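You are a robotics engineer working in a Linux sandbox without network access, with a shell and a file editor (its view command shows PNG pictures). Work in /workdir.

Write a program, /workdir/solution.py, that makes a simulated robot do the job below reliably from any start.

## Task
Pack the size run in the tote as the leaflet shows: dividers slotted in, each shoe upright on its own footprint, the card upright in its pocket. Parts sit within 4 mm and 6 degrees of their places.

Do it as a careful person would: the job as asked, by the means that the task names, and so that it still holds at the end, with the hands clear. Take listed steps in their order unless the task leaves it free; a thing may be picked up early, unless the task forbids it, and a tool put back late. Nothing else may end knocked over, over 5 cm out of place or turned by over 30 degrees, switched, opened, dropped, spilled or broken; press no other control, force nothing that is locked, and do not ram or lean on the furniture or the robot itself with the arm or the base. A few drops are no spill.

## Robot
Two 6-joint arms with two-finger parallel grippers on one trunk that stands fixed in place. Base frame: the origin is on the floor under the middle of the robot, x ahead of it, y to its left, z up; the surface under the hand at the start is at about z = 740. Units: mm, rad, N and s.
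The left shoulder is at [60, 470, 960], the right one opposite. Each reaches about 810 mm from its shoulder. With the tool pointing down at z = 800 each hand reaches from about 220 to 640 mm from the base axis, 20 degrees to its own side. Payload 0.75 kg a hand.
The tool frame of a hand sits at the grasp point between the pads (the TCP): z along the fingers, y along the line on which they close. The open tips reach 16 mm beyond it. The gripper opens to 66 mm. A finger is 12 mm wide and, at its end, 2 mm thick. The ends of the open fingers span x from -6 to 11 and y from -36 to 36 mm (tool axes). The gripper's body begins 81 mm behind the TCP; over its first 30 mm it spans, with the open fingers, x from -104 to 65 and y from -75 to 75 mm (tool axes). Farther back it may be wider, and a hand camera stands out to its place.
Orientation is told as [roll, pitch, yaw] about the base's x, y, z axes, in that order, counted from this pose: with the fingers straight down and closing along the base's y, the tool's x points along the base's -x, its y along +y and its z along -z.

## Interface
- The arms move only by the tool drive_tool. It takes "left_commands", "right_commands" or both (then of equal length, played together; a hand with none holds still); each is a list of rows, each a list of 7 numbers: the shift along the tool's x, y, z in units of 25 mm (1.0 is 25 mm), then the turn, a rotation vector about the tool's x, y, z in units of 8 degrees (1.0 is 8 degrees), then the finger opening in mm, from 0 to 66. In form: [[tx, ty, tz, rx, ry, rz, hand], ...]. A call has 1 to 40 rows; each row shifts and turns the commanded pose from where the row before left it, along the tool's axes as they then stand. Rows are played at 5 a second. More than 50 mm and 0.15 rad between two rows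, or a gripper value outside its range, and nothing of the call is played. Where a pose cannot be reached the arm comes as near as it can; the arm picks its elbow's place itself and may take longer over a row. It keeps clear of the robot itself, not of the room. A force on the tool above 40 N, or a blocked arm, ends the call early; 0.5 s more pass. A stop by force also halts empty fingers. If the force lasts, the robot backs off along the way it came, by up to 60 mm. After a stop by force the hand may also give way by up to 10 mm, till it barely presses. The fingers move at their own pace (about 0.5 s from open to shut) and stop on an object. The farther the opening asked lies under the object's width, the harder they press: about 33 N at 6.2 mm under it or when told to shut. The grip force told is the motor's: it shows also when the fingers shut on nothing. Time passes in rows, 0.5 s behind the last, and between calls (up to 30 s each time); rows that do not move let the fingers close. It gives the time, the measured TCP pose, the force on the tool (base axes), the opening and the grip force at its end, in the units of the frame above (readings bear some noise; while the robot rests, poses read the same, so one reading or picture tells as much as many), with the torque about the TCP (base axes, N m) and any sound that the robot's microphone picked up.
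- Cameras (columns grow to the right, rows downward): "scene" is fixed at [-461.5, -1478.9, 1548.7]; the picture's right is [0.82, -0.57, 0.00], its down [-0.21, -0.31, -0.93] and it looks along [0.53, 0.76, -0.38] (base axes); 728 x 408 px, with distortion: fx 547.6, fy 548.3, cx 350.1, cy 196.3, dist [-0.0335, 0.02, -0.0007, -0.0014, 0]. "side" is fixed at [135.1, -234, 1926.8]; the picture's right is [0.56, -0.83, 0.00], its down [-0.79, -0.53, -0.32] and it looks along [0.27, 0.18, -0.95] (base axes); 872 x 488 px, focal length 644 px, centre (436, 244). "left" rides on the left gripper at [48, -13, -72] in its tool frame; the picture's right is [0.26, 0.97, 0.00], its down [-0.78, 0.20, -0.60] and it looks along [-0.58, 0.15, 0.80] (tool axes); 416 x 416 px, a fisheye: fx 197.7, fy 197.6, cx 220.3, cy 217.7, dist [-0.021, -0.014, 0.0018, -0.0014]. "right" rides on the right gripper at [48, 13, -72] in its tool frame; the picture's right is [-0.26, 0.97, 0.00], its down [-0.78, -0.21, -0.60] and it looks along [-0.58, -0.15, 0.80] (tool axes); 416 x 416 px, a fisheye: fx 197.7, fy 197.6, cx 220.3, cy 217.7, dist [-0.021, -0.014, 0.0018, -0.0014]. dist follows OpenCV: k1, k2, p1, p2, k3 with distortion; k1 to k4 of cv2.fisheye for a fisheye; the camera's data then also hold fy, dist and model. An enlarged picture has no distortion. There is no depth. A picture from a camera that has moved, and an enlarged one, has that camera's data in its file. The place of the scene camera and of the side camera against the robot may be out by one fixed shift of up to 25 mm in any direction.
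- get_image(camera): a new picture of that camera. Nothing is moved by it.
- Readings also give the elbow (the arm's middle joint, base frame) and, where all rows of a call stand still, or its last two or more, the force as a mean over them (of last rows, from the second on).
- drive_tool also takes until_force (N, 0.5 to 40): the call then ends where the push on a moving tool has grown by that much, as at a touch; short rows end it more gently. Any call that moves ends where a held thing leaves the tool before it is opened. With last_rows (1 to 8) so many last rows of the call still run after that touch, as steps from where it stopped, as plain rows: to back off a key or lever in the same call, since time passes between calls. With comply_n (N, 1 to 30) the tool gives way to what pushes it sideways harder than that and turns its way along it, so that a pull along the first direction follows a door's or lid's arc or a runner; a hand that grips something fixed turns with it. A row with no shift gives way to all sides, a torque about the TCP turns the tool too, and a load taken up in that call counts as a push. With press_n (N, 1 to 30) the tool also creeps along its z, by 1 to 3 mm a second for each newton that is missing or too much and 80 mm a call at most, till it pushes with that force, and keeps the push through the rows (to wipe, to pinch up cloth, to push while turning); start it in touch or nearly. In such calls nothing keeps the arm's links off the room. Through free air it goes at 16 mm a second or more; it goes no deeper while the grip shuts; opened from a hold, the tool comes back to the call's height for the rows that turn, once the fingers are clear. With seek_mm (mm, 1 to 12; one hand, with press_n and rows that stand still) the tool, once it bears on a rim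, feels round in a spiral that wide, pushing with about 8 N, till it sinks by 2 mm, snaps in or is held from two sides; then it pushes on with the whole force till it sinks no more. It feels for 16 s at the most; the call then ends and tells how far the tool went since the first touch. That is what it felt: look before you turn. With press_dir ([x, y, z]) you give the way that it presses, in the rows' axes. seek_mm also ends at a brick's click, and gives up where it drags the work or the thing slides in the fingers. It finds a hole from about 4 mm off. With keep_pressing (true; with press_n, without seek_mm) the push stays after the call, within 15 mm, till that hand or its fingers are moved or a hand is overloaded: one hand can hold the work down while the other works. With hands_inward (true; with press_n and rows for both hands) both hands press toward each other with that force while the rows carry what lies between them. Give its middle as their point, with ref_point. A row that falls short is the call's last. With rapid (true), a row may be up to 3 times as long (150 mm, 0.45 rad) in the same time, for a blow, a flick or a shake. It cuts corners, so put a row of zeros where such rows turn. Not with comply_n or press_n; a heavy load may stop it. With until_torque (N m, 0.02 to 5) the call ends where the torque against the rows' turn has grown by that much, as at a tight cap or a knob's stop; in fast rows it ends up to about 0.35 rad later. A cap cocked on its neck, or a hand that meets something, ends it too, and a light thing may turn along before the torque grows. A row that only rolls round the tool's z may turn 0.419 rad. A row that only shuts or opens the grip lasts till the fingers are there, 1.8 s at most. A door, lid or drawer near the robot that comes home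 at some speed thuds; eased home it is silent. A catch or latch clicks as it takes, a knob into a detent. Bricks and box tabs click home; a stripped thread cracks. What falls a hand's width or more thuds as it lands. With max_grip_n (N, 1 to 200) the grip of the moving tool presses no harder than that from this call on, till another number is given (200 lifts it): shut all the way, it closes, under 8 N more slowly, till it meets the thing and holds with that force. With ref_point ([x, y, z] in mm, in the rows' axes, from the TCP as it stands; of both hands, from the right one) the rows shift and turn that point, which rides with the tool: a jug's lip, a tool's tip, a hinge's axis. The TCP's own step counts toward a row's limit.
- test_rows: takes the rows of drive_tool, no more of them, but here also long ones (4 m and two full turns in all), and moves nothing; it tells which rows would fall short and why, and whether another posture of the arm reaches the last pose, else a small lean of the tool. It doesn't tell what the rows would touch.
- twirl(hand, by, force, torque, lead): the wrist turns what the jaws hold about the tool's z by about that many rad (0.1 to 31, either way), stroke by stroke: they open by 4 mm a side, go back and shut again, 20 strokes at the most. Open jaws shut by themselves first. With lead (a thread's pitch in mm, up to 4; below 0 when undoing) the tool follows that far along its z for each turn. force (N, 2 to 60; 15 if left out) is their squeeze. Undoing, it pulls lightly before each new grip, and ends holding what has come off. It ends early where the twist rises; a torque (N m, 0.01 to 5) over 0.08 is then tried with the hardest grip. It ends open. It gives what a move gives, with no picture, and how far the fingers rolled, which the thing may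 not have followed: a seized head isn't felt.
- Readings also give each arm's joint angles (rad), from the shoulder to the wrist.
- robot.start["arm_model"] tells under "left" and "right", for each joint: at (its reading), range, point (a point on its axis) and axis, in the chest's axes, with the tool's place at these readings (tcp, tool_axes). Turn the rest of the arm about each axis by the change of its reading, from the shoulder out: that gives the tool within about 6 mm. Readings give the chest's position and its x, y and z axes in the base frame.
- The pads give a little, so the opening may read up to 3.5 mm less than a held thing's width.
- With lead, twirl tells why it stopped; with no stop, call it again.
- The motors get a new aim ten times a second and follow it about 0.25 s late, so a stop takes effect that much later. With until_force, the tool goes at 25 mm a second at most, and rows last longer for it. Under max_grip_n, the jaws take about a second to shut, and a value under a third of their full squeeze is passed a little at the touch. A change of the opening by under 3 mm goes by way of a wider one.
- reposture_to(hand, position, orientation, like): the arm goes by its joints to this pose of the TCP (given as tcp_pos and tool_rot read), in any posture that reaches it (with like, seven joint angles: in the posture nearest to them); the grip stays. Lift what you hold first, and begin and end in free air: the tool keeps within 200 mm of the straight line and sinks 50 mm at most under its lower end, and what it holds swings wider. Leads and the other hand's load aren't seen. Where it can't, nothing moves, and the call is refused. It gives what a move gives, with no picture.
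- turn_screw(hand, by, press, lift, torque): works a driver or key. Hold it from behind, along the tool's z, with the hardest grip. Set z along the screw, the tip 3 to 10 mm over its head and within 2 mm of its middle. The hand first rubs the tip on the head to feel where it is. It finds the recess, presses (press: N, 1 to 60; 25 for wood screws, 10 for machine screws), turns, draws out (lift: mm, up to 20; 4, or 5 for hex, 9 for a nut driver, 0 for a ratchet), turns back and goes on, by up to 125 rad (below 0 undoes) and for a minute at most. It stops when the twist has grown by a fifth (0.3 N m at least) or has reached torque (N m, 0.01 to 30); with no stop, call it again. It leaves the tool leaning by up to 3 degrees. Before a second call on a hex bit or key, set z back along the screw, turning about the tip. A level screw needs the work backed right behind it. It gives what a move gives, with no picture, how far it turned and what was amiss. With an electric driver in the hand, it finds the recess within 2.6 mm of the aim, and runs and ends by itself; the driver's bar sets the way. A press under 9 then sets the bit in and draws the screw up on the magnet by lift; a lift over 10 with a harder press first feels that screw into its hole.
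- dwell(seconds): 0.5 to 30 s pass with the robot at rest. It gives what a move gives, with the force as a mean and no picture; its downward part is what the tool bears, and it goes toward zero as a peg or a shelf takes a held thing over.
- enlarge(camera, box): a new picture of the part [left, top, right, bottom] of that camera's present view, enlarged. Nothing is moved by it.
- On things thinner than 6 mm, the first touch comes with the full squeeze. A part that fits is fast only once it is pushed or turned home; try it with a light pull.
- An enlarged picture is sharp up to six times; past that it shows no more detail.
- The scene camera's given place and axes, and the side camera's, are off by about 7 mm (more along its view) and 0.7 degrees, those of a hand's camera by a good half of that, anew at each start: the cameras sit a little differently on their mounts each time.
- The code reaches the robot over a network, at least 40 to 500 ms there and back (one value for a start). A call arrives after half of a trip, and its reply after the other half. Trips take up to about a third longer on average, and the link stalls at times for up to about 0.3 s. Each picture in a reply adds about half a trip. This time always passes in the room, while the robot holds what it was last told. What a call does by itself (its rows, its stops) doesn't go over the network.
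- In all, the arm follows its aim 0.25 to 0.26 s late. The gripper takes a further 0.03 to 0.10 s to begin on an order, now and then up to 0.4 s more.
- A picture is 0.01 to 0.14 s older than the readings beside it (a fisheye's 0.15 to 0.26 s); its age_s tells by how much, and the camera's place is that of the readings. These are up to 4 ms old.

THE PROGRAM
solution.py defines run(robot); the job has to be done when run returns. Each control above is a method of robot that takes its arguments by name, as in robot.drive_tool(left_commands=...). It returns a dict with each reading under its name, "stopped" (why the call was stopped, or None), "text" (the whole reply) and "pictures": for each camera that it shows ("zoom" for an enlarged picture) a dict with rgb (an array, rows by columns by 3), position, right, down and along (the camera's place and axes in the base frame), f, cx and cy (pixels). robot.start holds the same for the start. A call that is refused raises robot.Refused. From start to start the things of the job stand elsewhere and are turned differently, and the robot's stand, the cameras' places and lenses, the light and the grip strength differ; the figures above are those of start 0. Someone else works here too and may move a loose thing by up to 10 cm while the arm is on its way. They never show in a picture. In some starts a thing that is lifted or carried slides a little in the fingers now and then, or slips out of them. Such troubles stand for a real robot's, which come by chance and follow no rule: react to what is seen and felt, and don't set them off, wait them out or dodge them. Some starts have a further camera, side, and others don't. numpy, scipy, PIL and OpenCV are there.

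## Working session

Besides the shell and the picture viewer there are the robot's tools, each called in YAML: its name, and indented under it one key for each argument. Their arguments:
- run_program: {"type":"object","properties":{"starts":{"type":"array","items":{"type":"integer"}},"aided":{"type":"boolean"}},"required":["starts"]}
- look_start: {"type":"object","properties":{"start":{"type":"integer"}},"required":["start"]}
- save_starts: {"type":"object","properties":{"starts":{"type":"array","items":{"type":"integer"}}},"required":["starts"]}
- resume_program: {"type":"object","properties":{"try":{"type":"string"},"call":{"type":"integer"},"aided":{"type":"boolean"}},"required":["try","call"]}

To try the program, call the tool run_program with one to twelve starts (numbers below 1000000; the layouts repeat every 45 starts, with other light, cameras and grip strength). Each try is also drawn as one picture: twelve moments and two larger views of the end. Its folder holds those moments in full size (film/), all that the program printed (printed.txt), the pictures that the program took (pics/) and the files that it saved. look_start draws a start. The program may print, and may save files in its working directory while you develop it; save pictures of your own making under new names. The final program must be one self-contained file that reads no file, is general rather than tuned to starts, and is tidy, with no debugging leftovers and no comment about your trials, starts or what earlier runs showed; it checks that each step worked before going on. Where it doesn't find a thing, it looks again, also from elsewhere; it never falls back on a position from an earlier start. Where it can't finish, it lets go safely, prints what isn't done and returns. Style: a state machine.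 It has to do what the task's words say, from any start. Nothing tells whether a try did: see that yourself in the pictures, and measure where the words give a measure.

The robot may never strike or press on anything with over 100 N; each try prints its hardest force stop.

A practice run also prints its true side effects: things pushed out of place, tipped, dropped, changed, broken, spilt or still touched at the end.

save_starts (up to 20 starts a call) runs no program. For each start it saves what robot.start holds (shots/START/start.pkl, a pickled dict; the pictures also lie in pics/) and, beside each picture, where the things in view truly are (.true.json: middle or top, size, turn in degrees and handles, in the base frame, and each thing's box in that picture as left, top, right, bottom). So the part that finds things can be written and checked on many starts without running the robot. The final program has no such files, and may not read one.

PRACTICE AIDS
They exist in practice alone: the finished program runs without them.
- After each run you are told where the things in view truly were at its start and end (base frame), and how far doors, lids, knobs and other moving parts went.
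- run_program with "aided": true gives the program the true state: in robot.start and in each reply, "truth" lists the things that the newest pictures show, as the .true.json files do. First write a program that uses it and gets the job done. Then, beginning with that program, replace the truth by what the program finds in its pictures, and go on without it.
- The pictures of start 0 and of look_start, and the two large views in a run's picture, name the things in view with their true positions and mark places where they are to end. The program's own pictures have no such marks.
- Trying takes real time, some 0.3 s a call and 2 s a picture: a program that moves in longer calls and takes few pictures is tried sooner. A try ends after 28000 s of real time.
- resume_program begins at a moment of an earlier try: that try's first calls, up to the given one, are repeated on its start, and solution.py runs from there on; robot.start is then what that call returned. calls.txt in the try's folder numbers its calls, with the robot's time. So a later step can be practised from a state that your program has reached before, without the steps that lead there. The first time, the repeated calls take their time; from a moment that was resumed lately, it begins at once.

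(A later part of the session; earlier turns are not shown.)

```bash
cd /workdir && cat dev/src/50_arm.py dev/src/60_bench.py
```

```text
# ---------------------------------------------------------------- an arm

UPPER_ARM, UPPER_BEND, FOREARM, WRIST = 305.85, 0.1959, 300.0, 199.8
REACH, SPARE = 603.0, 6.0                   # of the wrist from the shoulder; what plans leave for corrections
JOINT_LIMITS = np.array([(-2.9, -1.7, 0.3, -2.9, 0.25, -2.95), (2.9, 1.15, 2.95, 2.9, 2.1, 2.95)])
OPEN = 66.0
UP = np.array([0.0, 0.0, 1.0])
FINGERTIPS = shift(-3, 0, -12)              # the tool, from the point where the pads meet a thing


def links(joints):
    """The poses of the elbow, the wrist and the tool, from the shoulder."""
    elbow = turn_z(joints[0]) @ turn_y(joints[1] + UPPER_BEND) @ shift(z=UPPER_ARM) @ turn_y(joints[2] - UPPER_BEND)
    wrist = elbow @ shift(z=FOREARM) @ turn_z(joints[3]) @ turn_y(joints[4])
    return elbow, wrist, wrist @ turn_z(joints[5]) @ shift(z=WRIST)


def joints_for(tools):
    """The joint angles that bring the tool nearest to poses from the shoulder, and what reach it lacks."""
    x, y, z = np.moveaxis(tools[..., :3, 3] - WRIST * tools[..., :3, 2], -1, 0)
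    distance = np.sqrt(x * x + y * y + z * z)
    bend = np.arccos((np.clip(distance, 50, REACH) ** 2 - UPPER_ARM ** 2 - FOREARM ** 2) / (2 * UPPER_ARM * FOREARM))
    waist = np.arctan2(y, x)
    upper = np.arccos(z / distance) - np.arctan2(FOREARM * np.sin(bend), UPPER_ARM + FOREARM * np.cos(bend))
    c, s, cf, sf = (f(angle)[..., None] for angle in (waist, upper + bend) for f in (np.cos, np.sin))
    x, y, z = np.moveaxis(tools[..., :3, :3], -2, 0)
    x, y = c * x + s * y, c * y - s * x
    x, z = cf * x - sf * z, sf * x + cf * z
    joints = [waist, upper - UPPER_BEND, bend + UPPER_BEND, np.arctan2(y[..., 2], x[..., 2]),
              np.arccos(np.clip(z[..., 2], -1, 1)), np.arctan2(z[..., 1], -z[..., 0])]
    return np.stack(joints, -1), distance - REACH


def aim_for(joints, senses):
    """The command at which the soft joints, turning in these senses, come to rest at these angles."""
    lever = np.hypot(*links(joints)[1][:2, 3]) / 1000
    sag, friction = np.array([(0, 2.2 * lever, 0.55, 0, 0, 0), (0.06, 1.7 * lever, 0.48, 0.2, 0.2, 0.13)]) * DEG
    return joints - sag + senses * friction


def steps_between(path):
    """The shift and turn, in the tool's axes, from each set of joint angles to the next."""
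    poses = [links(joints)[2] for joints in path]
    return np.array([to_vector(inverse(a) @ b) for a, b in zip(poses, poses[1:])])


def camera_pose(picture):
    axes = np.array([picture["right"], picture["down"], picture["along"]]).T
    return frame(Rotation.from_matrix(axes).as_matrix(), picture["position"])


class Arm:
    """One arm with its camera. Its joints and poses are the true ones, as far as it is calibrated."""

    # How far the shoulder, the joints' zeros and the camera's mount may be from where they are told.
    DOUBT = np.r_[spread((60, 60, 20), (1, 1, 10)), np.full(6, 3 * DEG), spread(6, 0.7)]

    def __init__(self, robot, side, pair, floor):
        self.robot, self.side, self.sign = robot, side, 1 if side == "left" else -1
        self.pair = pair
        self.told_shoulder = shift(60, 470 * self.sign, 960)
        self.rough_shoulder = floor @ self.told_shoulder
        self.errors, self.sightings = np.zeros(18), []
        self.note(robot.start)
        self.aim, self.senses, self.opening = self.readings, np.ones(6), OPEN
        self.bias, self.at_rest = np.zeros(6), True
        picture = robot.start["pictures"][side]
        self.told_mount = inverse(self.told_shoulder @ links(self.readings)[2]) @ camera_pose(picture)
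        self.lens = View(picture, np.eye(4), 1)
        self.balances = []
        self.load = self.hold = None

    # where it is

    def note(self, reply):
        turned = [self.sign * -1, 1, 1, self.sign * -1, 1, self.sign * -1]
        self.readings = np.array(reply[self.side + "_joint angles"])[[0, 1, 3, 4, 5, 6]] * turned
        self.gap, self.force = reply[self.side + "_finger_gap"], np.array(reply[self.side + "_ft_force"])

    @property
    def shoulder(self):
        return self.rough_shoulder @ from_vector(self.errors[:6])

    @property
    def joints(self):
        return self.readings + self.errors[6:12]

    @property
    def mount(self):
        return self.told_mount @ from_vector(self.errors[12:])

    @property
    def tool(self):
        return self.shoulder @ links(self.joints)[2]

    def nearest(self, tool):
        return joints_for(inverse(self.shoulder) @ tool)[0]

    def allows(self, joints):
        readings = joints - self.errors[6:12]
        return ((readings > JOINT_LIMITS[0]) & (readings < JOINT_LIMITS[1])).all(-1)

    def strain(self, tools):
        """What it costs to work at these poses: a stretched arm is unsteady."""
        joints, lack = joints_for(inverse(self.shoulder) @ tools)
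        return np.where((lack < -SPARE) & self.allows(joints), (np.maximum(lack + 50, 0) / 38) ** 2, np.inf)

    def reaches(self, tools):
        return self.strain(tools) < np.inf

    def limbs(self, joints=None, gap=None):
        """The arm as bodies, the two fingers first."""
        joints, gap = self.joints if joints is None else joints, self.gap if gap is None else gap
        shoulder = self.shoulder
        elbow, _, tool = (shoulder @ pose for pose in links(joints))
        return [Body(FINGER, tool @ shift(y=gap / 2)), Body(OTHER_FINGER, tool @ shift(y=-gap / 2)),
                Body(PALM, tool), Body(FOREARM_MESH, elbow),
                Body(UPPER_ARM_MESH, shoulder @ turn_z(joints[0]) @ turn_y(joints[1]))]

    def carried(self, joints=None):
        """What the hand holds, as a list of bodies."""
        tool = self.shoulder @ links(self.joints if joints is None else joints)[2]
        return [Body(self.load.mesh, tool @ self.hold)] if self.load else []

    def calibrate(self):
        """Fits the errors to the sightings of the tote; returns by how many sigmas each is missed."""
        def misses(errors):
            shoulder, mount = self.rough_shoulder @ from_vector(errors[:6]), self.told_mount @ from_vector(errors[12:])
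            return np.concatenate([
                weight @ to_vector(inverse(camera) @ shoulder @ links(readings + errors[6:12])[2] @ mount)
                for readings, camera, weight in self.sightings] + [errors / self.DOUBT])

        result = least_squares(misses, self.errors, x_scale=self.DOUBT, max_nfev=4)
        self.errors = result.x
        return np.linalg.norm(result.fun[:-18].reshape(-1, 6), axis=1)

    # moving

    def take_command(self):
        """Commands the pose that was read at the start, so that the aim is known from here on."""
        position, orientation, like = (list(self.robot.start[f"{self.side}_{name}"])
                                       for name in ("tcp_pos", "tool_rot", "joint angles"))
        with contextlib.suppress(self.robot.Refused):
            self.note(self.robot.reposture_to(hand=self.side, position=position, orientation=orientation, like=like))

    def follow(self, path, opening=None, pace=40, rest=0):
        """Goes through these joint angles, by pace mm a row at most."""
        self.opening = self.opening if opening is None else opening
        aims, readings = [self.aim], self.readings
        for goal in path:
            change = (goal - self.errors[6:12] - readings) * self.senses
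            readings = np.where((change < -0.1 * DEG) | (change > 0), goal - self.errors[6:12], readings)
            self.senses = np.where(change < -0.1 * DEG, -self.senses, self.senses)
            aim = aim_for(readings, self.senses) + self.bias
            steps = steps_between(np.linspace(aims[-1], aim, 9)).reshape(-1, 2, 3)
            count = int(8 * (np.linalg.norm(steps, axis=2) / (pace, pace / 330)).max()) + 1
            aims += list(np.linspace(aims[-1], aim, count + 1)[1:])
        aims += aims[-1:] * rest
        for first in range(0, len(aims) - 1, 40):
            batch = aims[first:first + 41]
            rows = [row + [float(self.opening)] for row in (steps_between(batch) / spread(25, 8)).tolist()]
            reply = self.robot.drive_tool(**{self.side + "_commands": rows})
            for arm in self.pair:
                arm.note(reply)
            self.at_rest = False
            self.aim = self.readings if reply["stopped"] or "the commanded pose" in reply["text"] else batch[-1]
            if reply["stopped"]:
                raise Trouble(f"the {self.side} arm was stopped: {reply['stopped']}")
        self.bias = (self.bias + self.aim - aim_for(self.readings, self.senses)) / 2

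    def slide(self, *tools, **options):
        """Goes from pose to pose in straight lines."""
        path = []
        for start, end in zip((self.tool,) + tools, tools):
            step = to_vector(inverse(start) @ end)
            count = int(np.linalg.norm(step / spread(12, 6))) + 1
            path += [self.nearest(start @ from_vector(step * part / count)) for part in range(1, count + 1)]
        return self.follow(path, **options)

    def grip(self, opening):
        self.follow([], min(opening, OPEN), rest=2)
        self.bias = np.zeros(6)

    def feels(self, part):
        """Whether the gap between the shut fingers suits the part."""
        return abs(self.gap - part.width) < 2 + 0.1 * part.width

    @property
    def foot(self):
        """The ends of the load's underside, or else the fingertips, in the tool's axes."""
        if self.load:
            return apply(self.hold, [(self.load.half, 0, 0), (-self.load.half, 0, 0)])
        return apply(inverse(FINGERTIPS), [(0, 25, 0), (0, -25, 0)])

    def stray(self, tool):
        """How far the foot is aside from where this pose would put it."""
        return np.linalg.norm((apply(self.tool, self.foot) - apply(tool, self.foot))[:, :2], axis=1).max()

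    def eased(self, tool):
        """The pose, leaned a little about the foot so that the big, sticky joints need not go sideways."""
        pivot = apply(tool, self.foot).mean(0)
        wrist, wanted = (apply(pose, (0, 0, -WRIST)) for pose in (self.tool, tool))
        turn = np.clip(np.cross(UP, wrist - wanted) / (wanted[2] - pivot[2]), -DEG, DEG)
        return from_vector(np.r_[pivot, turn]) @ shift(*-pivot) @ tool

    def above(self, tool):
        return self.tool[2, 3] - tool[2, 3]

    def ease_to(self, tool, height):
        self.slide(self.eased(shift(z=height) @ tool))

    def settle(self, tool, tolerance):
        """Brings the foot within the tolerance over or under where this pose would put it."""
        height = self.above(tool)
        for _ in range(5):
            if self.stray(tool) < tolerance:
                return
            self.ease_to(tool, height)
            LOG('    settle', round(self.stray(tool), 1), round(self.above(tool), 1), self.force)

    def lower(self, tool, step, tolerance=np.inf):
        """Goes down to the pose in steps, within the tolerance of its line; backs off from what it meets."""
        rebuffs = 0
        for _ in range(40):
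            if self.above(tool) < 1.2:
                return
            self.settle(tool, tolerance)
            above = max(self.above(tool), 1)
            height = above - above / np.ceil(above / step)
            self.ease_to(tool, height)
            lag = self.above(tool) - height
            LOG('    lower', round(height), 'stray', round(self.stray(tool), 1), 'lag', round(lag, 1), self.force, self.gap)
            if lag > 1.5 and self.force[2] > max(7, 15 - 2 * lag):
                if self.above(tool) < 3:
                    return
                rebuffs, self.bias = rebuffs + 1, np.zeros(6)
                self.ease_to(tool, self.above(tool) + 5)
                if rebuffs == 3:
                    break
                self.settle(tool, 1.0)
        raise Trouble(f"the {self.side} hand meets something on its way down")

    def rise(self, height):
        """Goes straight up till the hand and its load are at least this high."""
        for _ in range(3):
            lack = height - min(body.points[:, 2].min() for body in self.limbs()[:3] + self.carried())
            if lack > 0:
                self.slide(shift(z=lack + 5) @ self.tool, pace=20)

    # looking

    def look(self, points=None):
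        """A view from the hand's camera, enlarged to these points if that gains anything."""
        if not all(arm.at_rest for arm in self.pair):
            reply = self.robot.dwell(seconds=0.5)
            for arm in self.pair:
                arm.note(reply)
                arm.at_rest = True
        pose = self.tool @ self.mount
        region = None
        if points is not None:
            pixels = self.lens.pixels(apply(inverse(pose), points))
            middle, half = (pixels.min(0) + pixels.max(0)) / 2, np.ptp(pixels, axis=0).max() / 2 + 6
            if np.linalg.norm(np.abs(middle - self.lens.centre) + half) < 0.95 * self.lens.f:
                region = np.r_[middle - half, middle + half].round().tolist()
        if region:
            picture = self.robot.enlarge(camera=self.side, box=region)["pictures"]["zoom"]
        else:
            picture = self.robot.get_image(camera=self.side)["pictures"][self.side]
        return View(picture, pose, np.median(self.balances, 0) if self.balances else grey_balance(picture["rgb"]))


# ---------------------------------------------------------------- the bench: room to move, and looking

DOWN = np.diag([-1.0, 1.0, -1.0, 1.0])      # the tool, pointing down and closing along y
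CRUISE = 88.0                               # over all that stands on the table
LEAFLET = box(245, 480, -280, 170, 0, 280, ANY)
BACK_WALL = box(430, 600, -1000, 1000, 0, 900, ANY)
TRUNK = box(-300, 125, -1250, 310, -220, -120, ANY)     # from the left shoulder
SIGHT = unit(np.array([0.0, -0.3, 1.0]))    # the middle of what the fingers leave free of a picture
ATTITUDES = np.array([turn_z(yaw * DEG) @ turn_y(pitch * DEG) @ turn_x(roll * DEG) @ DOWN
                      for yaw in range(0, 360, 15) for pitch in (-40, -25, -10, 5, 20) for roll in (-25, 0, 25)])


class Relief:
    """The height of the bodies over each spot of the table, widened by a margin."""

    PITCH, CORNER = 2.0, np.array([-700.0, -1000.0])

    def __init__(self, bodies, margin):
        self.heights = np.zeros((1000, 650), np.float32)
        triangles = np.vstack([body.points[body.mesh.faces] for body in bodies])
        triangles = triangles[np.argsort(triangles[:, :, 2].max(1))]
        for corners, top in zip(self.cells(triangles), triangles[:, :, 2].max(1)):
            cv2.fillConvexPoly(self.heights, corners, float(top))
        width = 2 * round(margin / self.PITCH) + 1
        self.heights = cv2.dilate(self.heights, cv2.getStructuringElement(cv2.MORPH_ELLIPSE, (width, width)))

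    def cells(self, points):
        return np.rint((points[..., :2] - self.CORNER) / self.PITCH).astype(np.int32)

    def under(self, points):
        cells = np.clip(self.cells(points), 0, (649, 999))
        return self.heights[cells[..., 1], cells[..., 0]]

    def clearance(self, points):
        return (points[..., 2] - self.under(points)).min(-1)


class Bench:
    """The arms and the things, in the frame of the tote as it was first seen; the table is at z = 0."""

    def __init__(self, robot):
        self.robot = robot
        self.arms = []
        self.arms += [Arm(robot, side, self.arms, shift(-470, 0, -TABLE)) for side in ("left", "right")]
        self.tote = Body(TOTE, np.eye(4))
        self.things, self.tote_lost = [self.tote], False

    def other(self, arm):
        return self.arms[arm is self.arms[0]]

    def standing(self, *but):
        """The things whose place is known and that no hand holds."""
        but = but + tuple(arm.load for arm in self.arms)
        return [thing for thing in self.things if thing.pose is not None and thing not in but]

    def in_tote(self, pose):
        return (np.abs((inverse(self.tote.pose) @ pose)[:2, 3]) < (HALF_LENGTH + 8, HALF_WIDTH)).all()

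    def surroundings(self):
        return [Body(LEAFLET, np.eye(4)), Body(BACK_WALL, np.eye(4)), Body(TRUNK, self.arms[0].shoulder)]

    def airspace(self, arm, drops):
        """A test of whether the arm and its load are clear of everything at given joint angles.

        The other arm counts where it is when it has gone down by each of the drops.
        """
        relief, other = Relief(self.standing() + self.surroundings(), 10), self.other(arm)
        points = cloud(other.limbs() + other.carried(), 15)
        neighbour = cKDTree(np.vstack([points - UP * drop for drop in drops]))

        def free(joints):
            points = cloud(arm.limbs(joints, OPEN)[:4] + arm.carried(joints), 15)
            return (arm.allows(joints) and points[:, 2].min() > CRUISE - 6 and relief.clearance(points) > 5
                    and neighbour.query(points, distance_upper_bound=22)[0].min() > 22)
        return free

    def route(self, arm, goal, free):
        """Joint angles that lead through free air to the goal, or None."""
        def leg(a, b):
            return all(free(joints) for joints in np.linspace(a, b, int(np.abs(b - a).sum() / 0.12) + 3)[1:-1])

        start = arm.joints
        if leg(start, goal):
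            return [goal]
        for rise, fold in itertools.product((0.12, 0.3, 0.55), (0, 0.3, 0.6)):
            tuck = np.array([0, -rise - 0.6 * fold, fold, 0, rise - 0.4 * fold, 0])
            for via in ([(start + goal) / 2 + tuck], [start + tuck, goal + tuck]):
                path = [start] + via + [goal]
                if all(map(free, via)) and all(map(leg, path, path[1:])):
                    return path[1:]
        return None

    def travel(self, arm, goals, opening=None, drops=(0,)):
        """Takes the arm to the first of these joint angles to which the way is free."""
        free, tries = self.airspace(arm, drops), 0
        for goal in goals:
            if tries < 8 and free(goal):
                path, tries = self.route(arm, goal, free), tries + 1
                if path:
                    return arm.follow(path, opening, pace=30 if arm.load else 47)
        raise NoWay(f"the {arm.side} arm finds no free way")

    def park(self, arm):
        """Draws the arm back, out of the other arm's way."""
        if arm.sign * (arm.shoulder[1, 3] - arm.tool[1, 3]) > 130:
            self.travel(arm, [np.array([waist * arm.sign, -0.2, 1.9, 0, 1.4, arm.joints[5] * 0.7])
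                              for waist in (-0.1, 0.3, 0.7)])

    def viewpoints(self, arm, target, distances):
        """Joint angles from which the arm's camera sees the target, and the directions to the camera."""
        tools = np.repeat(ATTITUDES, len(distances), 0)
        cameras = tools @ arm.mount
        directions = -cameras[:, :3, :3] @ SIGHT
        tools[:, :3, 3] = target + directions * np.tile(distances, len(ATTITUDES))[:, None] - cameras[:, :3, 3]
        good = arm.reaches(tools) & (tools[:, 2, 3] > CRUISE + 25)
        return arm.nearest(tools[good]), directions[good]

    def face(self, arm, target, direction, distances):
        """Moves the arm so that it looks at the target, as nearly from this direction as it can."""
        joints, directions = self.viewpoints(arm, target, distances)
        cost = np.linalg.norm(directions - unit(direction), axis=1) + 0.04 * np.abs(joints - arm.joints).sum(1)
        self.travel(arm, joints[np.argsort(cost)], OPEN, (0, 45, 90) if self.other(arm).load else (0,))

    def look(self, arm, points=None):
        view = arm.look(points)
        view.covers = arm.limbs()[:2] + self.other(arm).limbs()
        return view

    def view_of(self, target, direction, distances, points=None):
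        """A view of the target from the nearer arm."""
        arm = min(self.arms, key=lambda arm: np.linalg.norm(arm.shoulder[:3, 3] - target))
        self.park(self.other(arm))
        self.face(arm, target, direction, distances)
        return self.look(arm, points)

    def anchor(self, view, others):
        """Corrects the view's pose by what it shows of the tote."""
        fit = Fit([view], [self.tote], others, spread(1.5, 0.25), (4, 2, 1.2), view.pose)
        LOG('    anchor', round(fit.quality, 2), fit.matched, fit.vector / spread(1, 1))
        if fit.quality > 0.3 and fit.matched > 40:
            view.pose = inverse(fit.motion) @ view.pose
            view.covers = moved(view.covers, inverse(fit.motion) @ view.covers[0].pose)

    def follow_tote(self, views, others):
        """Brings the tote's pose up to date; returns False if the views show that it is gone."""
        fit = refine(views, [self.tote], others, spread((3, 3, 0.01), (0.001, 0.001, 1)))
        LOG('    tote', round(fit.quality, 2), fit.matched, fit.vector / spread(1, 1))
        if fit.quality > 0.55 and fit.matched > 150 and np.linalg.norm(fit.vector / spread(1.5, 0.4)) > 1:
            self.move_tote(fit.pose)
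        return fit.quality > 0.25 or fit.expected < 250

    def move_tote(self, pose):
        move([thing for thing in self.standing() if self.in_tote(thing.pose)], pose)

    def tie(self, views, others):
        """Makes the views and the tote's pose agree."""
        if not self.follow_tote(views, others):
            self.tote_lost = True
            raise Trouble("the tote is not where it was")
        for view in views:
            self.anchor(view, others)

    def look_with_both(self, arm, points):
        """A view from this arm, and one of the points from the other arm, both tied to the tote."""
        views = [self.look(arm), self.look(self.other(arm), points)]
        self.tie(views, self.standing() + arm.carried())
        return views

    def seek_tote(self, view, width, turns):
        """The Fit of the tote with all that is in it, within width and these turns of where it is expected."""
        group = [thing for thing in self.standing() if self.in_tote(thing.pose)]
        poses = [self.tote.pose @ turn_z(turn * DEG) for turn in turns]
        fits = [Fit([view], moved(group, pose), [], spread(20, 5), (14, 9, 5, 3, 2, 1.5))
                for pose in search([view], group, [], poses, width, 2, 2 * width // 16 + 1)]
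        fit = max(fits, key=lambda fit: fit.quality)
        LOG('sight', round(fit.quality, 2), fit.matched, to_vector(fit.pose) / spread(1, 1), view=view, bodies=[Body(TOTE, fit.pose)])
        return fit if fit.quality > 0.5 and fit.matched > 100 else None

    def views_round_tote(self, arm):
        """Takes the arm from place to place over the tote, and yields a view from each."""
        self.park(self.other(arm))
        for x, y in ((0, 0), (-60, 100), (-60, -100), (60, 0)):
            self.face(arm, apply(self.tote.pose, (x, y, 0)), np.array([-0.4, 0.4 * arm.sign, 1]), [430])
            yield self.look(arm)

    def regain_tote(self, arm):
        for view in self.views_round_tote(arm):
            fit = self.seek_tote(view, 128, range(-24, 25, 8))
            if fit:
                self.move_tote(level(fit.pose))
                self.tote_lost = False
                return
        raise Trouble("the tote is not to be found")

    # calibration

    def learn(self, arm, view, width, turns):
        """Learns about the arm from where its view shows the tote; returns whether it does."""
        fit = self.seek_tote(view, width, turns)
        if fit is None:
            return False
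        if not arm.sightings:
            arm.rough_shoulder = inverse(level(fit.pose)) @ arm.rough_shoulder
        view.pose = inverse(fit.pose) @ view.pose
        fit = Fit([view], [self.tote], [], spread(20, 5), (1.5,), view.pose)
        doubt = np.linalg.inv(fit.information + fit.prior) + np.diag(spread(0.4, 0.08) ** 2)
        weight = np.linalg.cholesky(np.linalg.inv(doubt)).T
        arm.sightings.append((arm.readings, inverse(fit.motion) @ view.pose, weight))
        arm.balances.append(view.floor_balance(self.tote))
        misses = arm.calibrate()
        LOG('  misses', arm.side, misses.max().round(1), arm.errors / np.r_[spread(1, 1), [DEG] * 6, spread(1, 1)])
        if misses.max() > 9:
            raise Trouble("the sightings of the tote do not agree")
        return True

    def calibrate(self, arm):
        """Looks at the tote in very different postures and fits the arm's errors to what it sees."""
        arm.sightings = []
        if not any(self.learn(arm, view, 240, range(-24, 25, 8)) for view in self.views_round_tote(arm)):
            raise Trouble("the tote is not to be found")
        joints, directions = self.viewpoints(arm, np.array([-20, 20 * arm.sign, 0]), [250, 350, 450])
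        joints = joints[directions[:, 2] > 0.62]
        for _ in range(16):
            seen = np.array([sighting[0] for sighting in arm.sightings] + [arm.readings])
            novelty = np.linalg.norm((joints[:, None] - seen) * (3, 2, 2, 1.5, 1.5, 0.7), axis=2).min(1)
            self.travel(arm, joints[np.argsort(-novelty)])
            self.learn(arm, self.look(arm), *((64, (-6, 0, 6)) if len(arm.sightings) < 4 else (0, (0,))))
            if len(arm.sightings) == 10:
                return
        raise Trouble(f"the {arm.side} camera does not see the tote well enough")

    def confirm(self, arm):
        """Makes sure that the tote still stands where this arm has seen it."""
        if not any(self.learn(arm, view, 0, (0,)) for view in self.views_round_tote(arm)):
            raise Trouble("the tote is not where it was")
```

```bash
cd /workdir && cat dev/src/70_plan.py
```

```text
# ---------------------------------------------------------------- planning

BACK_OFF = shift(z=-55)                     # of a hand from a board that the other one holds
LEG_COST = 2.5                              # of one more regrasp, against the costs of awkward grasps
FINGER_ROOM = box(-45, 5, -50, 50, 0, 60, ANY)      # round a shoe that is yet to be taken
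WORKTOP = np.array([(-220, -630), (195, 630)])      # the part of the table on which shoes may be put down


def grasp_table(spots, pitches, rolls, flips):
    """Poses of the tool in a part's frame and their costs, cheapest first; each choice comes with its cost."""
    table = sorted((sum(cost for _, cost in choice), [value for value, _ in choice])
                   for choice in itertools.product(spots, pitches, rolls, flips))
    poses = [shift(*spot) @ turn_y(-pitch * DEG) @ turn_x(roll * DEG) @ DOWN @ turn_z(flip * DEG) @ FINGERTIPS
             for _, (spot, pitch, roll, flip) in table]
    return np.array(poses), np.array([cost for cost, _ in table])


@functools.lru_cache(maxsize=None)
def hand_cloud(gap):
    fingers = [Body(FINGER, shift(y=gap / 2)), Body(OTHER_FINGER, shift(y=-gap / 2))]
    tips = cloud(fingers, 3)
    return np.vstack([tips[tips[:, 2] > -25], cloud(fingers + [Body(PALM, np.eye(4))], 25)])


class Part(Body):
    """A thing to be packed. Its place is given in the tote; width is what the fingers close on."""

    def __init__(self, name, mesh, material, place, width):
        super().__init__(mesh)
        self.name, self.material, self.place, self.width = name, material, place, width
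        self.half = mesh.points[:, 0].max()
        self.stand, self.packed = None, False


class Board(Part):
    """A divider or the card. It fits either way round, and waits in a slot of a stand."""

    turns, drops, opening = (np.eye(4), turn_z(np.pi)), (0,), 24.0

    def __init__(self, name, mesh, material, place, depth, stand, slot):
        super().__init__(name, mesh, material, place, np.ptp(mesh.points[:, 1]))
        self.stand, self.slot = stand, shift(0, slot * RACK_PITCH, STAND_FLOOR)
        offsets = [x for x in (0, 14, 26, 45, 70, 100) if x < self.half and (x or mesh is not LONG_DIVIDER)]
        self.grasps, self.costs = grasp_table(
            [((x, 0, BOARD_HEIGHT - depth), (x / 60) ** 2) for x in {*offsets, *(-x for x in offsets)}],
            [(pitch, (pitch / 40) ** 2) for pitch in range(-60, 61, 10)], [(0, 0)], [(0, 0), (180, 0)])


class Shoe(Part):
    """Where slanting fingers have no room in a cell, they let go one of the drops over its floor."""

    turns, drops, opening = (np.eye(4),), (0, 3, 6, 10), OPEN

    def __init__(self, index):
        colour, scale = index // 2, SHOE_SCALES[index // 2]
        name = f"{('left', 'right')[index % 2]} {('pink', 'yellow', 'green', 'red')[colour]} shoe"
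        super().__init__(name, SHOES[index], colour, cell(index, 0.995) @ shift(-0.6), 48 * scale)
        self.grasps, self.costs = grasp_table(
            [((x * scale, 0, top * scale - depth), cost)
             for x, top, depth, cost in ((-20, 62, 13, 0), (-20, 62, 9, 0.5), (-20, 62, 6, 1.4))],
            [(pitch, (pitch / (30 if pitch > 0 else 18)) ** 2) for pitch in range(-20, 56, 5)],
            [(roll, (roll / 7) ** 2) for roll in range(-12, 13, 4)], [(0, 0), (180, 0.45)])


class Leg:
    """An arm takes a part by a grasp and brings it to a goal, given in the tote; with a taker, to the other hand."""

    def __init__(self, part, arm, grasp, opening, goal):
        self.part, self.arm, self.grasp, self.opening, self.goal = part, arm, grasp, opening, goal
        self.taker, self.tries = None, 0


class Planner:
    """Finds the cheapest way for a part from where it is to its place, among these obstacles."""

    def __init__(self, bench, part, obstacles):
        self.bench, self.part, self.obstacles = bench, part, obstacles
        self.relief = Relief(obstacles + bench.surroundings(), 0)
        self.goals = [(bench.tote.pose @ part.place @ turn @ shift(z=drop), drop / 2.5)
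                      for turn in part.turns for drop in part.drops]

    def effort(self, pose):
        """Per arm and grasp: what it costs to take the part from this pose, or to leave it there."""
        tools = np.array([pose, shift(z=CRUISE + 4) @ pose])[:, None] @ self.part.grasps
        return np.float32([arm.strain(tools).max(0) + (self.part.costs + LEG_COST) / 2 for arm in self.bench.arms])

    def crowding(self, pose):
        """Per grasp: 0 if the hand has room with the part at this pose, 1 if it can barely open, else infinite."""
        tools, part = pose @ self.part.grasps, self.part
        gaps = (part.width + 6, part.width) if self.bench.in_tote(pose) else (part.opening + 4, part.width + 10)
        wide, narrow = (self.relief.clearance(hand_cloud(gap) @ tools[:, :3, :3].transpose(0, 2, 1)
                                              + tools[:, None, :3, 3]) > 0 for gap in gaps)
        return np.select([wide, narrow], [0, 1], np.inf)

    def leg(self, arm, grasp, source, goal):
        tight = source is not None and (self.bench.in_tote(source) or self.crowding(source)[grasp])
        return Leg(self.part, self.bench.arms[arm], self.part.grasps[grasp],
                   self.part.width + 8 if tight else self.part.opening, inverse(self.bench.tote.pose) @ goal)

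    def table_spots(self):
        """Poses on the table at which a shoe can be put down for a regrasp."""
        rooms = [Body(FINGER_ROOM, body.pose) for body in self.obstacles if isinstance(body, Shoe) and not body.packed]
        relief, spots = Relief(self.obstacles + rooms, 12), {}
        for x, y, side, yaw in itertools.product(range(150, -181, -30), range(615, 214, -20), (1, -1), range(0, 360, 30)):
            pose = shift(x, self.bench.tote.pose[1, 3] + y * side) @ turn_z(yaw * DEG)
            points = apply(pose, self.part.mesh.points)[:, :2]
            if (points == np.clip(points, *WORKTOP)).all() and not relief.under(points).any():
                spots[x // 90, y // 80, side, yaw] = pose
        return list(spots.values())

    def empty_cells(self):
        cells = [self.bench.tote.pose @ cell(index) for index in range(8)]
        return [pose for pose in cells if self.relief.under(apply(pose, SHOES[0].points)).max() < 2 * FLOOR]

    def by_relays(self, spots, ends=None):
        """The cost and the first leg of the best way via these spots; ends are other goals, each with its cost."""
        ends = ends or self.goals
        poses, count = [self.part.pose] + spots + [pose for pose, _ in ends], 1 + len(spots)
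        effort, checked = np.array([self.effort(pose) for pose in poses]), set()
        while True:
            remaining = np.float32([np.inf] * count + [cost for _, cost in ends])
            for _ in range(3):
                onward = effort + remaining[:, None, None]
                total = effort[:count] + onward.min(0)
                remaining[1:count] = total[1:].min((1, 2))
            if total[0].min() == np.inf:
                return np.inf, None
            stops, grasps = [0], []
            while stops[-1] < count:
                grasps.append(divmod(total[stops[-1]].argmin(), len(self.part.costs)))
                stops.append(onward[:, grasps[-1][0], grasps[-1][1]].argmin())
            if checked.issuperset(stops):
                return total[0].min(), self.leg(*grasps[0], poses[0], poses[stops[1]])
            for stop in set(stops) - checked:
                effort[stop] += self.crowding(poses[stop])
            checked.update(stops)

    def by_hand_over(self, limit):
        """The cost and the leg of the best way through the air from hand to hand, if it is under the limit."""
        part = self.part
        take, *leave = (self.effort(pose) + self.crowding(pose) + part.costs / 2 + 0.75 * LEG_COST
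                        for pose in [part.pose] + [goal for goal, _ in self.goals])
        ways = sorted((take[giver, first] + leave[goal][1 - giver, second], giver, first, second, goal)
                      for giver, first in np.argwhere(take < limit) for goal in range(len(leave))
                      for second in np.flatnonzero(leave[goal][1 - giver] < limit))
        hand = hand_cloud(part.opening)
        tree = cKDTree(hand)
        for cost, giver, first, second, goal in itertools.takewhile(lambda way: way[0] < limit, ways):
            between = inverse(part.grasps[first]) @ part.grasps[second]
            if tree.query(apply(between, hand), distance_upper_bound=20)[0].min() > 20:
                taker = self.leg(1 - giver, second, None, self.goals[goal][0])
                meeting = self.meeting(self.bench.arms[giver], part.grasps[first], taker)
                if meeting is not None:
                    leg = self.leg(giver, first, part.pose, meeting)
                    leg.taker = taker
                    return cost, leg
        return np.inf, None

    def meeting(self, giver, grasp, taker):
        """A pose in the air at which both hands can hold the part, or None."""
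        middle = sum(arm.shoulder[:3, 3] for arm in self.bench.arms) / 2
        relief = Relief(self.obstacles + self.bench.surroundings(), 14)
        found = []
        for x, y, z, yaw in itertools.product((300, 380), (0, -70, 70), (130, 190), range(0, 360, 30)):
            pose = shift(middle[0] + x, middle[1] + y, z) @ turn_z(yaw * DEG)
            holds = [(giver, pose @ grasp), (taker.arm, pose @ taker.grasp)]
            if all(arm.reaches(np.array([tool, tool @ BACK_OFF])).all() for arm, tool in holds):
                joints = np.array([arm.nearest(tool) for arm, tool in holds])
                found.append((((joints - (0, 0, 1.5, 0, 1.2, 0)) ** 2 @ (1, 1, 1, 1, 1, 0.3)).sum(), pose, joints))
        for _, pose, joints in sorted(found, key=lambda entry: entry[0])[:12]:
            one, two = (cloud(arm.limbs(angles)[2:4], 15) for arm, angles in zip((giver, taker.arm), joints))
            if cKDTree(one).query(two)[0].min() > 24 and relief.clearance(np.vstack([one, two])) > 20:
                return pose
        return None

    def best(self):
        direct = self.by_relays([])
        if direct[0] < 2.4 * LEG_COST:
            return direct
        if isinstance(self.part, Shoe):
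            return self.by_relays(self.table_spots() + self.empty_cells())
        return min(direct, self.by_hand_over(direct[0]), key=lambda way: way[0])

    def ahead_of(self, earlier):
        """The leg, if any, by which a shoe had better cross over before the earlier ones fill their cells."""
        bench = self.bench
        later = Planner(bench, self.part, bench.standing(self.part, *earlier)
                        + [Body(part.mesh, bench.tote.pose @ part.place) for part in earlier])
        if_left = np.inf if bench.in_tote(self.part.pose) else later.best()[0]
        if if_left < 4 * LEG_COST:
            return None
        arrival = np.min([later.effort(goal) + later.crowding(goal) + cost for goal, cost in self.goals], 0)
        spots = self.table_spots()
        ends = [(spot, (later.effort(spot) + arrival).min()) for spot in spots]
        ends += [(goal, cost + 6 * LEG_COST) for goal, cost in self.goals]
        cost, leg = self.by_relays(spots + self.empty_cells(), [end for end in ends if end[1] < np.inf])
        LOG('  ahead', self.part.name, round(float(if_left), 1), round(float(cost), 1))
        return leg if cost < if_left - 0.5 else None


def next_leg(bench, waiting):
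    """The leg to be done now, for the parts that are still to be packed, in their order."""
    for index, part in enumerate(waiting):
        if index and isinstance(waiting[0], Shoe) and isinstance(part, Shoe) and part.pose is not None:
            leg = Planner(bench, part, bench.standing(part)).ahead_of(waiting[:index])
            if leg:
                return leg
    cost, leg = Planner(bench, waiting[0], bench.standing(waiting[0])).best()
    LOG('  cost', round(float(cost), 1))
    if cost == np.inf:
        raise Trouble(f"there is no way to bring the {waiting[0].name} to its place")
    return leg
```

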